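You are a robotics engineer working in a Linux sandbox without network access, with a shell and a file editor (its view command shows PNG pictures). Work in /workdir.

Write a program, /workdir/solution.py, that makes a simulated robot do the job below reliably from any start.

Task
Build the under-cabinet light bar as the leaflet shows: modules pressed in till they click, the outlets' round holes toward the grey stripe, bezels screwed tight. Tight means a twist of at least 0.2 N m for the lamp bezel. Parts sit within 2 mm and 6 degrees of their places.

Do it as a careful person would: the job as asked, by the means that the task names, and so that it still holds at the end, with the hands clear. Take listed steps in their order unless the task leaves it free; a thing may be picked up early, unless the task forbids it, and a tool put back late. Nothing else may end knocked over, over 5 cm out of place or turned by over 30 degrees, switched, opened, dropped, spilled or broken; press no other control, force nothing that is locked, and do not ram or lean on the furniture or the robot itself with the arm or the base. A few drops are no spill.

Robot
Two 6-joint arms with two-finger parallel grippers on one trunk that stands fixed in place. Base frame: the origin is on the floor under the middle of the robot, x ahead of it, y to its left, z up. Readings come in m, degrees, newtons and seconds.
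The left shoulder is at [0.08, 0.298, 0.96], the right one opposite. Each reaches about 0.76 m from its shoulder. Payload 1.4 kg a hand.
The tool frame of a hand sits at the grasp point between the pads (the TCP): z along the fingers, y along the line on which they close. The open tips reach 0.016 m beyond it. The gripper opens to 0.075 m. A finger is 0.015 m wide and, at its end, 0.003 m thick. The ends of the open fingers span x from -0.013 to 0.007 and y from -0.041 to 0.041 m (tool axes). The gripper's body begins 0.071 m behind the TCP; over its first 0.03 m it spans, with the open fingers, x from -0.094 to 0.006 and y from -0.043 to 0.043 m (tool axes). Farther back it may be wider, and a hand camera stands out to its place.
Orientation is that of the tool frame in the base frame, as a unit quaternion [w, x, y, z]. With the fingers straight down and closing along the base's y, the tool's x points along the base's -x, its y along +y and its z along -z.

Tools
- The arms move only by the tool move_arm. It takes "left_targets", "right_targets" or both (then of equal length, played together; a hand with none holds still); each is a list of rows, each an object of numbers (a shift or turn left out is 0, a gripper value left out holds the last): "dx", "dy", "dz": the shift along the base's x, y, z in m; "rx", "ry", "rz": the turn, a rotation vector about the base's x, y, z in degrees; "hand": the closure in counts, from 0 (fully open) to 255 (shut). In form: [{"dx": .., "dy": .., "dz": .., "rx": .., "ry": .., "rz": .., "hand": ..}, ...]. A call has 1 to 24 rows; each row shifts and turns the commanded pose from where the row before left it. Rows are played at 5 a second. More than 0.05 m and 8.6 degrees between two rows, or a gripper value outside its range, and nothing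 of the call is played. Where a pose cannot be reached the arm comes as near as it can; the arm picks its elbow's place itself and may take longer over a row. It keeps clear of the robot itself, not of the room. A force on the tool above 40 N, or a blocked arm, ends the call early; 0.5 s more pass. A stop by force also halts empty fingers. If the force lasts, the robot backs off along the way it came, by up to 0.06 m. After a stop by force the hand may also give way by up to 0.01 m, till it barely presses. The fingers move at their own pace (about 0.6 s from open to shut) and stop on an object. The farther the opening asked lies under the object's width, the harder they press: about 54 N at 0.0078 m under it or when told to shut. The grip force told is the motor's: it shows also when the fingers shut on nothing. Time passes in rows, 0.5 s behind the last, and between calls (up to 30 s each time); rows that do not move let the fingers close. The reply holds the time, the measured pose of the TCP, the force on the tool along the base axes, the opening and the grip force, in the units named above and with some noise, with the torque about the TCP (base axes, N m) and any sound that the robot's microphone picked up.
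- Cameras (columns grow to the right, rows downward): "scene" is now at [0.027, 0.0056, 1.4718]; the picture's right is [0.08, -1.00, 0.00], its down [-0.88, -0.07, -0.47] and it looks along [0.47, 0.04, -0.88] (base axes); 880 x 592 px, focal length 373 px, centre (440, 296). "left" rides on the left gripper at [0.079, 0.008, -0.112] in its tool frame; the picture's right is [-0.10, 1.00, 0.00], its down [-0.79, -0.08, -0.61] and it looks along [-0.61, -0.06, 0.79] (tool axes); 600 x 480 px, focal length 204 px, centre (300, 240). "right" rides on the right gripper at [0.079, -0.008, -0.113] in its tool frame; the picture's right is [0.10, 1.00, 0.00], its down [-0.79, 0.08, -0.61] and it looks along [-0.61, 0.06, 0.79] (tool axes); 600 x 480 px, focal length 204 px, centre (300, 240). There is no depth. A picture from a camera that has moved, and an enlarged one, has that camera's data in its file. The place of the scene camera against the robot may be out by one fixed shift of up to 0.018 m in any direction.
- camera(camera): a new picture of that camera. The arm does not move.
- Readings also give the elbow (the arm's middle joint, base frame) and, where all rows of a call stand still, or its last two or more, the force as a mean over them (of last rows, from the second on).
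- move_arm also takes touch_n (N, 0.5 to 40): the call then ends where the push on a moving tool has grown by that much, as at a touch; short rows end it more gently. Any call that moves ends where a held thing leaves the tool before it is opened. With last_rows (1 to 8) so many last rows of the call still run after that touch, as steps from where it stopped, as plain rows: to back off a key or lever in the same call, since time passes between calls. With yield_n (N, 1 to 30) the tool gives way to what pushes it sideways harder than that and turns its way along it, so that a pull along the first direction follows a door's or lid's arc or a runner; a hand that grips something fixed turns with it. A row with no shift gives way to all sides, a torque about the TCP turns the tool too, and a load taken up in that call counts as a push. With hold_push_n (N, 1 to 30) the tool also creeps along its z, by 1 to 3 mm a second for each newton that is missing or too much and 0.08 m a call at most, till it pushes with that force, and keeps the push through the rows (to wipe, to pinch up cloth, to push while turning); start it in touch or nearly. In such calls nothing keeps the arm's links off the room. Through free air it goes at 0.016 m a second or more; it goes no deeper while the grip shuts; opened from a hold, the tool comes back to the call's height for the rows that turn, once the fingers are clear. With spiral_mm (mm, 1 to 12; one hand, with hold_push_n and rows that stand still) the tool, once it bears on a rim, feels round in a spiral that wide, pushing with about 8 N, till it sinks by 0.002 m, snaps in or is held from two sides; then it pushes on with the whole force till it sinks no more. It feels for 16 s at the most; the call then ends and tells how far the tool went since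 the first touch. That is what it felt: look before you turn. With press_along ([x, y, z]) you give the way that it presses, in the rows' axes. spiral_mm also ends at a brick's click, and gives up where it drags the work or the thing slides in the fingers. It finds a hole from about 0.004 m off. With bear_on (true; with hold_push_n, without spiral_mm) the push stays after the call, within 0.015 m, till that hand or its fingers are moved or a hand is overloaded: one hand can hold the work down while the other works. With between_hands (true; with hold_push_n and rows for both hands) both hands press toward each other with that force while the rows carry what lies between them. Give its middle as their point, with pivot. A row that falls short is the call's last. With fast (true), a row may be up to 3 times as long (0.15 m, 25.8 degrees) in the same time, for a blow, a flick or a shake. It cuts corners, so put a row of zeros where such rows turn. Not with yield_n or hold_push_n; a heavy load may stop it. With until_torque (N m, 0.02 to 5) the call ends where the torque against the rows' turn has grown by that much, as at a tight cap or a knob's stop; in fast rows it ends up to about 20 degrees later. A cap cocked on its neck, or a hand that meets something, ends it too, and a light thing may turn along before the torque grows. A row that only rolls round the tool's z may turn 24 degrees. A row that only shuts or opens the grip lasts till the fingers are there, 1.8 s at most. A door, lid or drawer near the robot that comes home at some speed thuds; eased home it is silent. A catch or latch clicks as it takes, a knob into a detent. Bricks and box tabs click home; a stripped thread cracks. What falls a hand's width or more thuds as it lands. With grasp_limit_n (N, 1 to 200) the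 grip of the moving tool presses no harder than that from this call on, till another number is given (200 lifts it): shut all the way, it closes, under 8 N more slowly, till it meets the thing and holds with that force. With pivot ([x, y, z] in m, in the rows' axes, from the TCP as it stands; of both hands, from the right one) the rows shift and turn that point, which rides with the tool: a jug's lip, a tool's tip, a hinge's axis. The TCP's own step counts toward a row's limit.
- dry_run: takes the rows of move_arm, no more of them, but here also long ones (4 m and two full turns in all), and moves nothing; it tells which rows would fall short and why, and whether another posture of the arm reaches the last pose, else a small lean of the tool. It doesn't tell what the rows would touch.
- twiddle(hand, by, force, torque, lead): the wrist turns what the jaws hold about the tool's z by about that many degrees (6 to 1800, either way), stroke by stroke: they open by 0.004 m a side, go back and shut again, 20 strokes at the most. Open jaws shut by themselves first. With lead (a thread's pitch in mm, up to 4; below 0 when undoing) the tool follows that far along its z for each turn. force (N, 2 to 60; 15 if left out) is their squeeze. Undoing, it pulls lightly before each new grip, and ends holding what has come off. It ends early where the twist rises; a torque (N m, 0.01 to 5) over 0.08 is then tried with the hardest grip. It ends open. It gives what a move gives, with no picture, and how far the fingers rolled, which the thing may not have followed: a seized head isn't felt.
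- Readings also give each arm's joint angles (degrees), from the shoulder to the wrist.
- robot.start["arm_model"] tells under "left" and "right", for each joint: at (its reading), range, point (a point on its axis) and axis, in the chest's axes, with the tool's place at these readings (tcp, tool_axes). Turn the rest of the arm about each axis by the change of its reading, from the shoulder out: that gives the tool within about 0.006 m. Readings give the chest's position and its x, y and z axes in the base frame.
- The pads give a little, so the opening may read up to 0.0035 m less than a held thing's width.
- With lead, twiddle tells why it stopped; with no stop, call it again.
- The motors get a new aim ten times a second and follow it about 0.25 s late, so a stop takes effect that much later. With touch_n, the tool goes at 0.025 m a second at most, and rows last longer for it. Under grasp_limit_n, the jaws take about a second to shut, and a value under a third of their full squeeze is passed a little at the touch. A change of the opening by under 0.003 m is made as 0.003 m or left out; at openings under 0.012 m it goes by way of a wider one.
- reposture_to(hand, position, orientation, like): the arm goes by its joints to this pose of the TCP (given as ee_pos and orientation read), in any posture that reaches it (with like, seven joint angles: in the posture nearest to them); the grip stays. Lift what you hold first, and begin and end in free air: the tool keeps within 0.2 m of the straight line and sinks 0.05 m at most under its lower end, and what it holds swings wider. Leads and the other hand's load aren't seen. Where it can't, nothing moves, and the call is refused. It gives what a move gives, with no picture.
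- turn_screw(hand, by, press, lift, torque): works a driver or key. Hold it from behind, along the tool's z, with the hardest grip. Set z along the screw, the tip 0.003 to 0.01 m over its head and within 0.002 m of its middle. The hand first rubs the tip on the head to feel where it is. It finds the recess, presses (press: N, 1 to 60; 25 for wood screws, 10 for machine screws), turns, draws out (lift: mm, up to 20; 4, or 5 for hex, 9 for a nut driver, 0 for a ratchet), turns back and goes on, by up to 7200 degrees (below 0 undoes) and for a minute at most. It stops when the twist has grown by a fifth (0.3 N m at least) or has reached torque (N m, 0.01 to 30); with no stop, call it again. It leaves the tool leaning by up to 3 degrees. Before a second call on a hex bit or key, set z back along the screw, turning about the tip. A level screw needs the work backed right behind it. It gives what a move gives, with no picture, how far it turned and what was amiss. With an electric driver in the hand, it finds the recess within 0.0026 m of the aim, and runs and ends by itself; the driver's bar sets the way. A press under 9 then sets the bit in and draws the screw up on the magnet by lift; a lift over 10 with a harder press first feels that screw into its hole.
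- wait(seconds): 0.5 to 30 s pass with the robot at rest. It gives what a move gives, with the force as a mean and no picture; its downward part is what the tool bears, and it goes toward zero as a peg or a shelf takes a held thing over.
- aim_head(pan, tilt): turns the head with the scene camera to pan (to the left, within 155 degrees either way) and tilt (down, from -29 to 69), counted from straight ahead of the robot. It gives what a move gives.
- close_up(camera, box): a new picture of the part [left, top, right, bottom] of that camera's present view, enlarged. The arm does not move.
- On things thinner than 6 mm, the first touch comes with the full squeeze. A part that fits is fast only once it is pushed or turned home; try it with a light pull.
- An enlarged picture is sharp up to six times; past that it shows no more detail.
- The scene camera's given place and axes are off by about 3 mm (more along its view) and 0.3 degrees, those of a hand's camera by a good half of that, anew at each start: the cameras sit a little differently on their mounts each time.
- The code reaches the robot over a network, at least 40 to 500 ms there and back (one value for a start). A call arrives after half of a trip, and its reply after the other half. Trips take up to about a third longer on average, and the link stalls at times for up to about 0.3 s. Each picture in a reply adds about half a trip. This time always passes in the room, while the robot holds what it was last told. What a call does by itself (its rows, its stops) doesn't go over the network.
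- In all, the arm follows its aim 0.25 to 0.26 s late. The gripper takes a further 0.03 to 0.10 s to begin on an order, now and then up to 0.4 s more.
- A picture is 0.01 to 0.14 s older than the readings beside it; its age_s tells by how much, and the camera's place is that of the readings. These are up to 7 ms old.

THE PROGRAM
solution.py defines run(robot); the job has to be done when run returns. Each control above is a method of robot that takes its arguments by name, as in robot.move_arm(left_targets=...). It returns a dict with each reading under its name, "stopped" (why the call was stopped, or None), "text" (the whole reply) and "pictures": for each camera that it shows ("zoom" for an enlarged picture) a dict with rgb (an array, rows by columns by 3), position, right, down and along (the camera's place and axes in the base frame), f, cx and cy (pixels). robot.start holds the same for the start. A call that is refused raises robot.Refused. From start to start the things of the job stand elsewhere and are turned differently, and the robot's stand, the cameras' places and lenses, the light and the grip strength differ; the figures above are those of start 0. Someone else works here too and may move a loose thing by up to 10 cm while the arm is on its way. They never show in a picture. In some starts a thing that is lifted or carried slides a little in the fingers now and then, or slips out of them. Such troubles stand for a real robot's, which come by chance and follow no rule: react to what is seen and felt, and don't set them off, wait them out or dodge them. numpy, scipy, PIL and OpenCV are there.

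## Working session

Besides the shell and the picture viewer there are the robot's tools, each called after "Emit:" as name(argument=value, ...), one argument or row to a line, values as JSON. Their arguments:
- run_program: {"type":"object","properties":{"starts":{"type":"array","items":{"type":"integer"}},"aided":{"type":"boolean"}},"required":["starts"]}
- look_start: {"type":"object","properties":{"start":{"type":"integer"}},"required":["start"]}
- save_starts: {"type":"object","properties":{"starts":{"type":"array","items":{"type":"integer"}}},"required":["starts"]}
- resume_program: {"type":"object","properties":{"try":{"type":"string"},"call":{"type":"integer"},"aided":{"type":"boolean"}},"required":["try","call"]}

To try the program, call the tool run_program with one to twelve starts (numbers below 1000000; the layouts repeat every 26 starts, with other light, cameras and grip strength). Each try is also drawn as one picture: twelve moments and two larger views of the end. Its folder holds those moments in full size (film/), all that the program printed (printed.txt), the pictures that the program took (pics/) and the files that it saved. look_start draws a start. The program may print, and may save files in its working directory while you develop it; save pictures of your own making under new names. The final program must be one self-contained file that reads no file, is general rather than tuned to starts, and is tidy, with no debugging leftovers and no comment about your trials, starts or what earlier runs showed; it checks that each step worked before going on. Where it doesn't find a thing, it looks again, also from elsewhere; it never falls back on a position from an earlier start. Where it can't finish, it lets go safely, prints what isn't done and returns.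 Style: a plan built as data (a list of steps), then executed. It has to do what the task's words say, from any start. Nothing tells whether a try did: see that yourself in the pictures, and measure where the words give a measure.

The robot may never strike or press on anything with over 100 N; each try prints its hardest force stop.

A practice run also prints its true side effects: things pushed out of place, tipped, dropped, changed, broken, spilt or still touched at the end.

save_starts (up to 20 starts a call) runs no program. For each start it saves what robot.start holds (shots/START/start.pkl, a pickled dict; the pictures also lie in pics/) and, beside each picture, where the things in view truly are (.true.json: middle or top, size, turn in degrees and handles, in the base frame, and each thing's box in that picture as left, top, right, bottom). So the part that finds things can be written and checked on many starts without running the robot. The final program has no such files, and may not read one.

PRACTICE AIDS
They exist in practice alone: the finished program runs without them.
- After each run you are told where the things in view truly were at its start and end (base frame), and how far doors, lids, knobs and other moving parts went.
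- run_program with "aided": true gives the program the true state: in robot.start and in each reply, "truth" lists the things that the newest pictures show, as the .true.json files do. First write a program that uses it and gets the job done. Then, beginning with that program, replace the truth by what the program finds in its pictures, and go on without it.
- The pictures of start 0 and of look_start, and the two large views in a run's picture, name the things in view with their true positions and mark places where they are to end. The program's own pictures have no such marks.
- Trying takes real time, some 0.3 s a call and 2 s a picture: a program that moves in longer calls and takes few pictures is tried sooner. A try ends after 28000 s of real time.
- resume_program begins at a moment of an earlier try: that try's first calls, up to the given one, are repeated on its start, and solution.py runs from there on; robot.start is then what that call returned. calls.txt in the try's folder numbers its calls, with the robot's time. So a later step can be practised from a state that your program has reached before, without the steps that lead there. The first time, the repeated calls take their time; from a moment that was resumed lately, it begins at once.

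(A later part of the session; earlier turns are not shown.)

```bash
cd /workdir; cat > /tmp/m.py <<'EOF'
import json, numpy as np, collections
rows=[]
for s in range(0,13):
    t=json.load(open(f'shots/{s}/pics/000_scene.true.json'))
    for x in t['things']:
        c=np.array(x['centre'])
        dl=np.hypot(c[0]-0.06,c[1]-0.3); dr=np.hypot(c[0]-0.06,c[1]+0.3)
        rows.append((min(dl,dr),s,x['name'],c,dl,dr,x['yaw']))
rows.sort(key=lambda r:-r[0])
for r in rows[:45]: print('%.3f'%r[0],r[1],r[2],r[3],'%.3f %.3f'%(r[4],r[5]),r[6])
print()
for r in rows[-8:]: print('%.3f'%r[0],r[1],r[2],r[3],'%.3f %.3f'%(r[4],r[5]),r[6])
# nearest neighbours
for s in range(13):
    t=json.load(open(f'shots/{s}/pics/000_scene.true.json'))['things']
    P=np.array([x['centre'][:2] for x in t]); D=np.linalg.norm(P[:,None]-P[None],axis=2)+np.eye(len(P))
    print(s,np.sort(D.min(1))[:6].round(3))
for s in range(13):
    for c in ['left','right']:
        t=json.load(open(f'shots/{s}/pics/000_{c}.true.json'))['things']
        print(set(x['name'] for x in t)-{'reflector','frosted lens','lamp module','lamp bezel','end cover','outlet module'},end='')
EOF
python3 /tmp/m.py
```

```text
0.712 10 lamp bezel [0.764 0.196 0.759] 0.712 0.861 -109.0
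0.710 5 frosted lens [ 0.768 -0.358  0.746] 0.967 0.710 172.0
0.710 8 lamp bezel [0.77  0.321 0.759] 0.710 0.943 -50.0
0.698 12 frosted lens [ 0.702 -0.027  0.746] 0.720 0.698 -137.0
0.686 10 lamp bezel [ 0.679 -0.004  0.759] 0.690 0.686 -75.0
0.685 7 lamp bezel [ 0.686 -0.021  0.759] 0.704 0.685 90.0
0.683 5 lamp bezel [0.731 0.17  0.759] 0.683 0.819 31.0
0.674 8 lamp bezel [ 0.687 -0.052  0.759] 0.719 0.674 136.0
0.672 11 end cover [ 0.732 -0.317  0.755] 0.912 0.672 -71.0
0.665 9 lamp bezel [0.67  0.034 0.759] 0.665 0.695 175.0
0.660 10 outlet module [ 0.687 -0.093  0.756] 0.740 0.660 -111.0
0.659 9 outlet module [ 0.678 -0.07   0.756] 0.720 0.659 124.0
0.658 12 lamp bezel [0.688 0.103 0.759] 0.658 0.746 23.0
0.652 9 lamp bezel [0.71  0.353 0.759] 0.652 0.921 22.0
0.651 7 lamp bezel [0.701 0.186 0.759] 0.651 0.804 -90.0
0.651 12 end cover [ 0.701 -0.187  0.755] 0.805 0.651 101.0
0.650 10 lamp bezel [0.674 0.088 0.759] 0.650 0.726 -80.0
0.646 3 end cover [ 0.674 -0.1    0.755] 0.733 0.646 -44.0
0.646 9 outlet module [ 0.689 -0.154  0.756] 0.776 0.646 -150.0
0.644 7 end cover [0.704 0.297 0.755] 0.644 0.878 -39.0
0.638 6 outlet module [ 0.628 -0.009  0.756] 0.647 0.638 27.0
0.637 12 lamp bezel [0.697 0.281 0.759] 0.637 0.862 -131.0
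0.636 8 end cover [ 0.686 -0.187  0.755] 0.793 0.636 -167.0
0.636 11 outlet module [0.639 0.037 0.756] 0.636 0.670 -63.0
0.635 6 end cover [ 0.662 -0.097  0.755] 0.721 0.635 155.0
0.635 2 lamp bezel [0.629 0.018 0.759] 0.635 0.652 -9.0
0.634 7 outlet module [ 0.694 -0.31   0.756] 0.880 0.634 -16.0
0.633 0 lamp bezel [0.645 0.058 0.759] 0.633 0.686 -21.0
0.633 12 frosted lens [ 0.666 -0.117  0.746] 0.736 0.633 -31.0
0.630 4 lamp bezel [ 0.627 -0.025  0.759] 0.654 0.630 -78.0
0.630 2 frosted lens [ 0.689 -0.333  0.746] 0.892 0.630 -129.0
0.627 12 lamp bezel [0.673 0.433 0.759] 0.627 0.956 62.0
0.626 5 lamp bezel [ 0.623 -0.026  0.759] 0.651 0.626 -93.0
0.622 10 frosted lens [ 0.679 -0.235  0.746] 0.818 0.622 166.0
0.619 9 lamp bezel [0.674 0.22  0.759] 0.619 0.805 75.0
0.618 6 lamp bezel [0.637 0.079 0.759] 0.618 0.690 -77.0
0.612 0 end cover [ 0.666 -0.216  0.755] 0.796 0.612 18.0
0.610 8 reflector [0.668 0.25  0.746] 0.610 0.820 -131.0
0.609 2 reflector [ 0.635 -0.1    0.746] 0.700 0.609 -156.0
0.607 1 outlet module [ 0.663 -0.23   0.756] 0.803 0.607 78.0
0.605 4 outlet module [ 0.665 -0.276  0.756] 0.835 0.605 9.0
0.599 4 outlet module [ 0.628 -0.111  0.756] 0.701 0.599 75.0
0.598 9 frosted lens [ 0.655 -0.244  0.746] 0.806 0.598 -80.0
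0.597 2 lamp bezel [0.64  0.16  0.759] 0.597 0.740 173.0
0.596 0 reflector [0.64  0.439 0.746] 0.596 0.939 83.0

0.265 3 reflector [ 0.281 -0.154  0.746] 0.505 0.265 102.0
0.257 8 lamp module [0.312 0.25  0.75 ] 0.257 0.605 32.0
0.244 11 frosted lens [ 0.267 -0.171  0.746] 0.514 0.244 -97.0
0.236 2 lamp module [0.296 0.295 0.75 ] 0.236 0.640 -118.0
0.228 4 end cover [ 0.285 -0.262  0.755] 0.605 0.228 1.0
0.214 6 reflector [ 0.265 -0.239  0.746] 0.577 0.214 -69.0
0.205 11 lamp module [0.248 0.219 0.75 ] 0.205 0.552 18.0
0.186 6 end cover [0.24  0.252 0.755] 0.186 0.581 30.0
0 [0.074 0.074 0.082 0.082 0.085 0.101]
1 [0.053 0.053 0.068 0.071 0.071 0.075]
2 [0.076 0.076 0.083 0.083 0.092 0.092]
3 [0.086 0.086 0.088 0.088 0.091 0.091]
4 [0.067 0.067 0.075 0.075 0.077 0.077]
5 [0.056 0.056 0.079 0.087 0.092 0.092]
6 [0.076 0.076 0.088 0.088 0.088 0.091]
7 [0.079 0.079 0.08  0.084 0.088 0.088]
8 [0.071 0.071 0.082 0.082 0.094 0.097]
9 [0.074 0.074 0.077 0.077 0.085 0.085]
10 [0.077 0.077 0.08  0.08  0.083 0.086]
11 [0.078 0.078 0.084 0.084 0.093 0.093]
12 [0.054 0.054 0.078 0.078 0.08  0.08 ]
set()set()set()set()set()set()set()set()set()set()set()set()set()set()set()set()set()set()set()set()set()set()set()set()set()set()
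```

View /workdir/runs/004_start0/pics/019_scene.png

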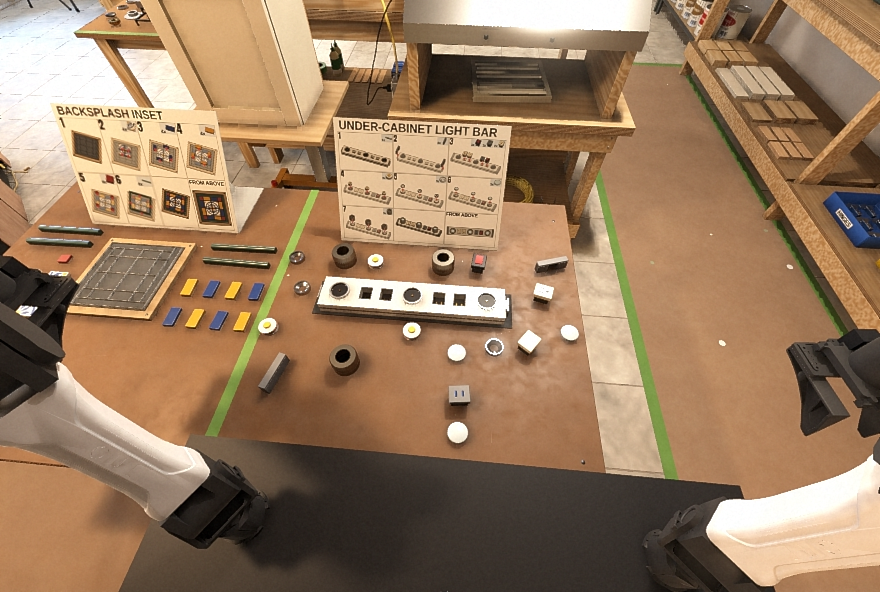

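```bash
cd /workdir; cat > /tmp/m.py <<'EOF'
import pickle, numpy as np
from scipy.spatial.transform import Rotation as Rot
np.set_printoptions(suppress=True,linewidth=200,precision=4)
for s in range(0,4):
    d=pickle.load(open(f'shots/{s}/start.pkl','rb'))
    for side in ['left','right']:
        m=d['arm_model'][side]
        at=np.radians(m['at']); P=np.array(m['point']); A=np.array(m['axis'])
        # bring to a canonical posture
        q=np.radians([0,0,0,103.76,76.24,90,0])
        T=np.eye(4); pts=[];axs=[]
        for i in range(7):
            pts.append(T[:3,:3]@P[i]+T[:3,3]); axs.append(T[:3,:3]@A[i])
            R=Rot.from_rotvec(A[i]*(q[i]-at[i])).as_matrix()
            E=np.eye(4);E[:3,:3]=R;E[:3,3]=P[i]-R@P[i]
            T=T@E
        if s<2:
            print(side);print(np.hstack([pts,axs]))
        print(T[:3,:3]@m['tcp']+T[:3,3],(T[:3,:3]@np.array(m['tool_axes']).T).T.ravel())
        p=d['pictures'][side]; qq=d[side+'_orientation']; Rt=Rot.from_quat([*qq[1:],qq[0]]).as_matrix()
        print('  cam in tool',Rt.T@(p['position']-d[side+'_ee_pos']),Rt.T@p['right'],Rt.T@p['down'],Rt.T@p['along'])
EOF
python3 /tmp/m.py
```

```text
left
[[ 0.06    0.3    -0.0409  0.      0.     -1.    ]
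 [ 0.08    0.2999 -0.      0.      1.      0.    ]
 [ 0.08    0.2999 -0.      0.      0.      0.    ]
 [ 0.08    0.2999  0.264   0.      1.      0.    ]
 [ 0.3323  0.3     0.2639  0.      1.      0.    ]
 [ 0.3718  0.3     0.19    1.     -0.     -0.0002]
 [ 0.3323  0.3     0.1546  0.0002 -0.0001  1.    ]]
[0.2882 0.3    0.0237] [-1.     -0.      0.0001 -0.      1.      0.0001 -0.0002  0.0001 -1.    ]
  cam in tool [ 0.0792  0.0077 -0.1121] [-0.0943  0.9955  0.0005] [-0.7874 -0.0742 -0.6119] [-0.6092 -0.0581  0.7909]
right
[[ 0.06   -0.3    -0.0409  0.      0.      1.    ]
 [ 0.08   -0.3    -0.      0.0001  1.      0.    ]
 [ 0.08   -0.3    -0.      0.      0.      0.    ]
 [ 0.08   -0.3     0.264   0.0001  1.      0.    ]
 [ 0.3322 -0.3     0.264   0.0001  1.      0.    ]
 [ 0.3717 -0.3     0.19   -1.      0.      0.    ]
 [ 0.3323 -0.3     0.1547  0.      0.0001 -1.    ]]
[ 0.2882 -0.3     0.0237] [-1.      0.0001 -0.      0.0001  1.      0.0001  0.      0.0001 -1.    ]
  cam in tool [ 0.0791 -0.0072 -0.1125] [0.0991 0.9951 0.0006] [-0.7862  0.0787 -0.6129] [-0.6099  0.0603  0.7902]
left
[[ 0.06    0.3    -0.0409  0.      0.     -1.    ]
 [ 0.08    0.3    -0.      0.      1.      0.    ]
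 [ 0.08    0.3    -0.      0.      0.      0.    ]
 [ 0.08    0.3     0.2641  0.      1.     -0.    ]
 [ 0.3322  0.3     0.2641  0.      1.      0.    ]
 [ 0.3717  0.3     0.1901  1.     -0.      0.0001]
 [ 0.3322  0.3     0.1548 -0.0001 -0.0001  1.    ]]
[0.2882 0.3    0.0238] [-1.     -0.0001 -0.0001  0.      1.      0.0001  0.0001  0.0001 -1.    ]
  cam in tool [ 0.0787  0.0078 -0.1121] [-0.0987  0.9951 -0.0001] [-0.7873 -0.0782 -0.6116] [-0.6086 -0.0603  0.7912]
right
[[ 0.06   -0.3    -0.0409  0.      0.      1.    ]
 [ 0.08   -0.3    -0.      0.      1.      0.    ]
 [ 0.08   -0.3     0.      0.      0.      0.    ]
 [ 0.08   -0.3     0.264   0.      1.      0.    ]
 [ 0.3322 -0.2999  0.264   0.      1.     -0.    ]
 [ 0.3718 -0.3     0.19   -1.      0.      0.    ]
 [ 0.3322 -0.3     0.1547  0.      0.     -1.    ]]
[ 0.2883 -0.3     0.0237] [-1.      0.0001 -0.      0.0001  1.     -0.      0.      0.     -1.    ]
  cam in tool [ 0.0789 -0.008  -0.1127] [ 0.0958  0.9953 -0.0009] [-0.7874  0.0753 -0.6119] [-0.609   0.0594  0.791 ]
[0.2882 0.3    0.0237] [-1.      0.0001  0.0001  0.0002  1.     -0.0001 -0.0001 -0.0001 -1.    ]
  cam in tool [ 0.0789  0.0077 -0.1117] [-0.0997  0.995   0.0007] [-0.7873 -0.0786 -0.6114] [-0.6084 -0.0616  0.7913]
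[ 0.2883 -0.3     0.0237] [-1.  0. -0.  0.  1.  0.  0. -0. -1.]
  cam in tool [ 0.0796 -0.0078 -0.1125] [0.0967 0.9953 0.0005] [-0.7871  0.0767 -0.6121] [-0.6092  0.0589  0.7908]
[0.2882 0.3001 0.0237] [-1.     -0.      0.0001 -0.      1.      0.0001 -0.0001  0.0001 -1.    ]
  cam in tool [ 0.0787  0.0075 -0.1118] [-0.0997  0.995  -0.0005] [-0.7854 -0.0791 -0.6139] [-0.6109 -0.0607  0.7893]
[ 0.2883 -0.3     0.0237] [-1.      0.0001  0.0002  0.0001  1.     -0.     -0.0002  0.     -1.    ]
  cam in tool [ 0.0794 -0.0081 -0.1127] [ 0.0954  0.9955 -0.0003] [-0.7855  0.0751 -0.6143] [-0.6115  0.0587  0.7891]
```

```bash
cd /workdir; mkdir -p dev; cat > dev/lib.py <<'EOF'
import numpy as np
from scipy.spatial.transform import Rotation as Rot
np.set_printoptions(suppress=True, linewidth=200, precision=4)
UP = np.array([0, 0, 1.0])
BASE = {'left': np.array([0.06, 0.3, 0.96]), 'right': np.array([0.06, -0.3, 0.96])}
L0, L1, L2, L3, L4, CR = 0.02, 0.264, 0.2522, 0.074, 0.1663, 0.044
def rv(v): return Rot.from_rotvec(v).as_matrix()
def lg(R): return Rot.from_matrix(R).as_rotvec()
def rx(d): return rv([np.radians(d), 0, 0])
def ry(d): return rv([0, np.radians(d), 0])
def rz(d): return rv([0, 0, np.radians(d)])
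DOWN = np.diag([-1.0, 1.0, -1.0])
def orient(head, tilt=0.0, side=0.0):
    return rz(head) @ ry(-tilt) @ rx(side) @ DOWN
def fk(s, q):
    """q: swing(left +), shoulder (from up), elbow bend (0 straight), wrist pitch (down +), yaw, roll"""
    R = rz(q[0]); p = BASE[s] + R @ [L0, 0, 0]
    R = R @ ry(q[1]); p = p + R @ [0, 0, L1]
    R = R @ ry(q[2]); p = p + R @ [0, 0, L2]
    R = R @ ry(q[3]); p = p + R @ [0, 0, L3]
    R = R @ rx(q[4]) @ rz(q[5])
    return p + R @ [CR, 0, L4], R
def ik(s, p, R):
    w = p - R @ [CR, 0, L4] - BASE[s]
    q0 = np.degrees(np.arctan2(w[1], w[0])); A = rz(q0)
    w = A.T @ w - [L0, 0, 0]; Rl = A.T @ R; z = Rl[:, 2]
    q4 = np.degrees(np.arcsin(-z[1])); pitch = np.degrees(np.arctan2(z[0], z[2])) % 360
    M = (ry(pitch) @ rx(q4)).T @ Rl; q5 = np.degrees(np.arctan2(M[1, 0], M[0, 0]))
    w = w - ry(pitch) @ [0, 0, L3]; d = np.hypot(w[0], w[2])
    c = np.clip((d * d - L1 ** 2 - L2 ** 2) / (2 * L1 * L2), -1, 1); e = np.arccos(c)
    q1 = np.degrees(np.arctan2(w[0], w[2]) - np.arctan2(L2 * np.sin(e), L1 + L2 * c)); q2 = np.degrees(e)
    return np.array([q0, q1, q2, pitch - q1 - q2, q4, q5]), L1 + L2 - d
def pose(r, s):
    q = r[s + '_orientation']
    return np.array(r[s + '_ee_pos']), Rot.from_quat([*q[1:], q[0]]).as_matrix()
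class Arm:
    def __init__(self, robot, s):
        self.robot, self.s = robot, s
        self.r = robot.start
        self.cp, self.cR = pose(self.r, s)
    def rows(self, poses):
        out = []
        for p, R in poses:
            d = p - self.cp; w = np.degrees(lg(R @ self.cR.T))
            out.append(dict(dx=float(d[0]), dy=float(d[1]), dz=float(d[2]), rx=float(w[0]), ry=float(w[1]), rz=float(w[2])))
            self.cp, self.cR = np.array(p, float), R
        return out
    def play(self, rows, **k):
        for i in range(0, len(rows), 24):
            self.r = self.robot.move_arm(**{self.s + '_targets': rows[i:i + 24]}, **k)
            if self.r['stopped']:
                print('STOPPED', self.r['stopped']); self.cp, self.cR = pose(self.r, self.s); break
        return self.r
    def line(self, p, R=None, step=0.04, n=1):
        R = self.cR if R is None else R; p = np.array(p, float)
        w = lg(R @ self.cR.T)
        n = max(n, int(np.ceil(np.linalg.norm(p - self.cp) / step)), int(np.ceil(np.degrees(np.linalg.norm(w)) / 8)))
        return [(self.cp + (p - self.cp) * t, rv(w * t) @ self.cR) for t in np.arange(1, n + 1) / n]
    def arc(self, p, R):
        a = ik(self.s, self.cp, self.cR)[0]; b = ik(self.s, np.array(p, float), R)[0]
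        for n in range(1, 100):
            P = [fk(self.s, a + (b - a) * t) for t in np.arange(n + 1) / n]
            if all(np.linalg.norm(u[0] - v[0]) < 0.045 and np.linalg.norm(lg(u[1] @ v[1].T)) < np.radians(8) for u, v in zip(P, P[1:])):
                return P[1:]
    def go(self, p, R=None, settle=2, step=0.04, **k):
        return self.play(self.rows(self.line(p, R, step)) + [{}] * settle, **k)
    def swing(self, p, R, settle=2, **k):
        return self.play(self.rows(self.arc(p, R)) + [{}] * settle, **k)
    def state(self, tag=''):
        p, R = pose(self.r, self.s); r = self.r; s = self.s
        print(tag, 't', r['time_s'], 'p', p, 'err mm', (1000 * (p - self.cp)).round(1), 'deg', np.degrees(lg(R @ self.cR.T)).round(1), 'F', r.get(s + '_mean force', r[s + '_ft_force']), 'T', r[s + '_ft_torque'], 'gap', r[s + '_finger_gap'], r[s + '_grip_force'], 'q', r[s + '_joint angles'], {k: v for k, v in r.items() if v and not k.startswith(('left', 'right', 'chest', 'head', 'text', 'time_s', 'pictures', 'truth', 'arm_model'))})
def both(robot, L, Rr, pl, pr):
    a = L.rows(pl); b = Rr.rows(pr); n = max(len(a), len(b))
    a += [{}] * (n - len(a)); b += [{}] * (n - len(b))
    for i in range(0, n, 24):
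        L.r = Rr.r = robot.move_arm(left_targets=a[i:i + 24], right_targets=b[i:i + 24])
PARK = {'left': fk('left', [55, 10, 90, 75, 0, 0]), 'right': fk('right', [-55, 10, 90, 75, 0, 0])}
def park(robot):
    L, R = Arm(robot, 'left'), Arm(robot, 'right')
    both(robot, L, R, L.arc(*PARK['left']), R.arc(*PARK['right']))
    return L, R
def proj(pic, P):
    d = np.asarray(P) - pic['position']; z = d @ pic['along']
    return np.stack([pic['cx'] + pic['f'] * (d @ pic['right']) / z, pic['cy'] + pic['f'] * (d @ pic['down']) / z], -1)
def back(pic, uv, z):
    uv = np.asarray(uv, float)
    d = pic['along'] + ((uv[..., :1] - pic['cx']) * pic['right'] + (uv[..., 1:] - pic['cy']) * pic['down']) / pic['f']
    return pic['position'] + d * ((z - pic['position'][2]) / d[..., 2:])
def load(path):
    import json, cv2
    d = json.load(open(path + '.json')); d = {k: np.array(v) if isinstance(v, list) else v for k, v in d.items()}
    d['rgb'] = cv2.imread(path + '.png')[:, :, ::-1].copy(); return d
EOF
cat > /tmp/m.py <<'EOF'
import sys; sys.path.insert(0,'/workdir/dev')
from lib import *
import pickle
for s in range(3):
    d=pickle.load(open(f'/workdir/shots/{s}/start.pkl','rb'))
    for side in BASE:
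        p,R=pose(d,side); q,m=ik(side,p,R); print(q,m,d[side+'_joint angles'],fk(side,q)[0]-p)
print(PARK)
EOF
python3 /tmp/m.py
cat > solution.py <<'EOF'
import sys; sys.path.insert(0, '/workdir/dev')
from lib import *
def run(robot):
    L, R = park(robot)
    r = robot.aim_head(pan=4, tilt=56)
    pic = robot.camera(camera='scene')['pictures']['scene']
    for (x0, x1) in [(0.5, 0.82), (0.19, 0.53)]:
        for (y0, y1) in [(0.02, 0.52), (-0.44, 0.06)]:
            uv = proj(pic, [[x, y, z] for x in (x0, x1) for y in (y0, y1) for z in (0.74, 0.78)])
            box = [int(uv[:, 0].min()), int(uv[:, 1].min()), int(uv[:, 0].max()), int(uv[:, 1].max())]
            r = robot.close_up(camera='scene', box=box); print(box, r['text'])
EOF
```

```text
[-6.7482  0.7586 84.0081 95.0538  0.5561 -6.4053] 0.13253180588074825 [6.7, 0.8, 0.0, 97.7, 81.4, 89.4, 6.4] [0. 0. 0.]
[-14.8372   7.3158  86.8852  86.9327   0.6494 -14.2579] 0.14131813766467194 [-14.8, 7.2, 0.0, 100.7, 73.1, 90.7, -14.2] [ 0.  0. -0.]
[-28.1255  11.1067  68.7498  99.6669   0.6553 -27.6698] 0.09009652873379614 [28.1, 11.1, 0.0, 82.5, 85.9, 89.3, 27.6] [0. 0. 0.]
[34.9774 22.012  67.3479 90.5165  0.2244 34.1751] 0.08656527926134683 [34.9, 22.0, 0.0, 81.1, 76.7, 90.2, 34.2] [ 0. -0.  0.]
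[-12.2863   8.0578  77.5394  94.1634  -0.5205 -12.056 ] 0.11366697523697639 [12.3, 8.1, 0.0, 91.3, 80.4, 90.5, 12.0] [-0. -0.  0.]
[32.641  17.8356 72.9032 88.9706  0.1837 31.953 ] 0.10093070636621898 [32.6, 17.8, 0.0, 86.8, 75.1, 90.2, 32.0] [ 0. -0.  0.]
{'left': (array([0.2271, 0.5386, 0.933 ]), array([[-0.5714, -0.8192,  0.05  ],
       [-0.816 ,  0.5736,  0.0714],
       [-0.0872,  0.    , -0.9962]])), 'right': (array([ 0.2271, -0.5386,  0.933 ]), array([[-0.5714,  0.8192,  0.05  ],
       [ 0.816 ,  0.5736, -0.0714],
       [-0.0872,  0.    , -0.9962]]))}
```

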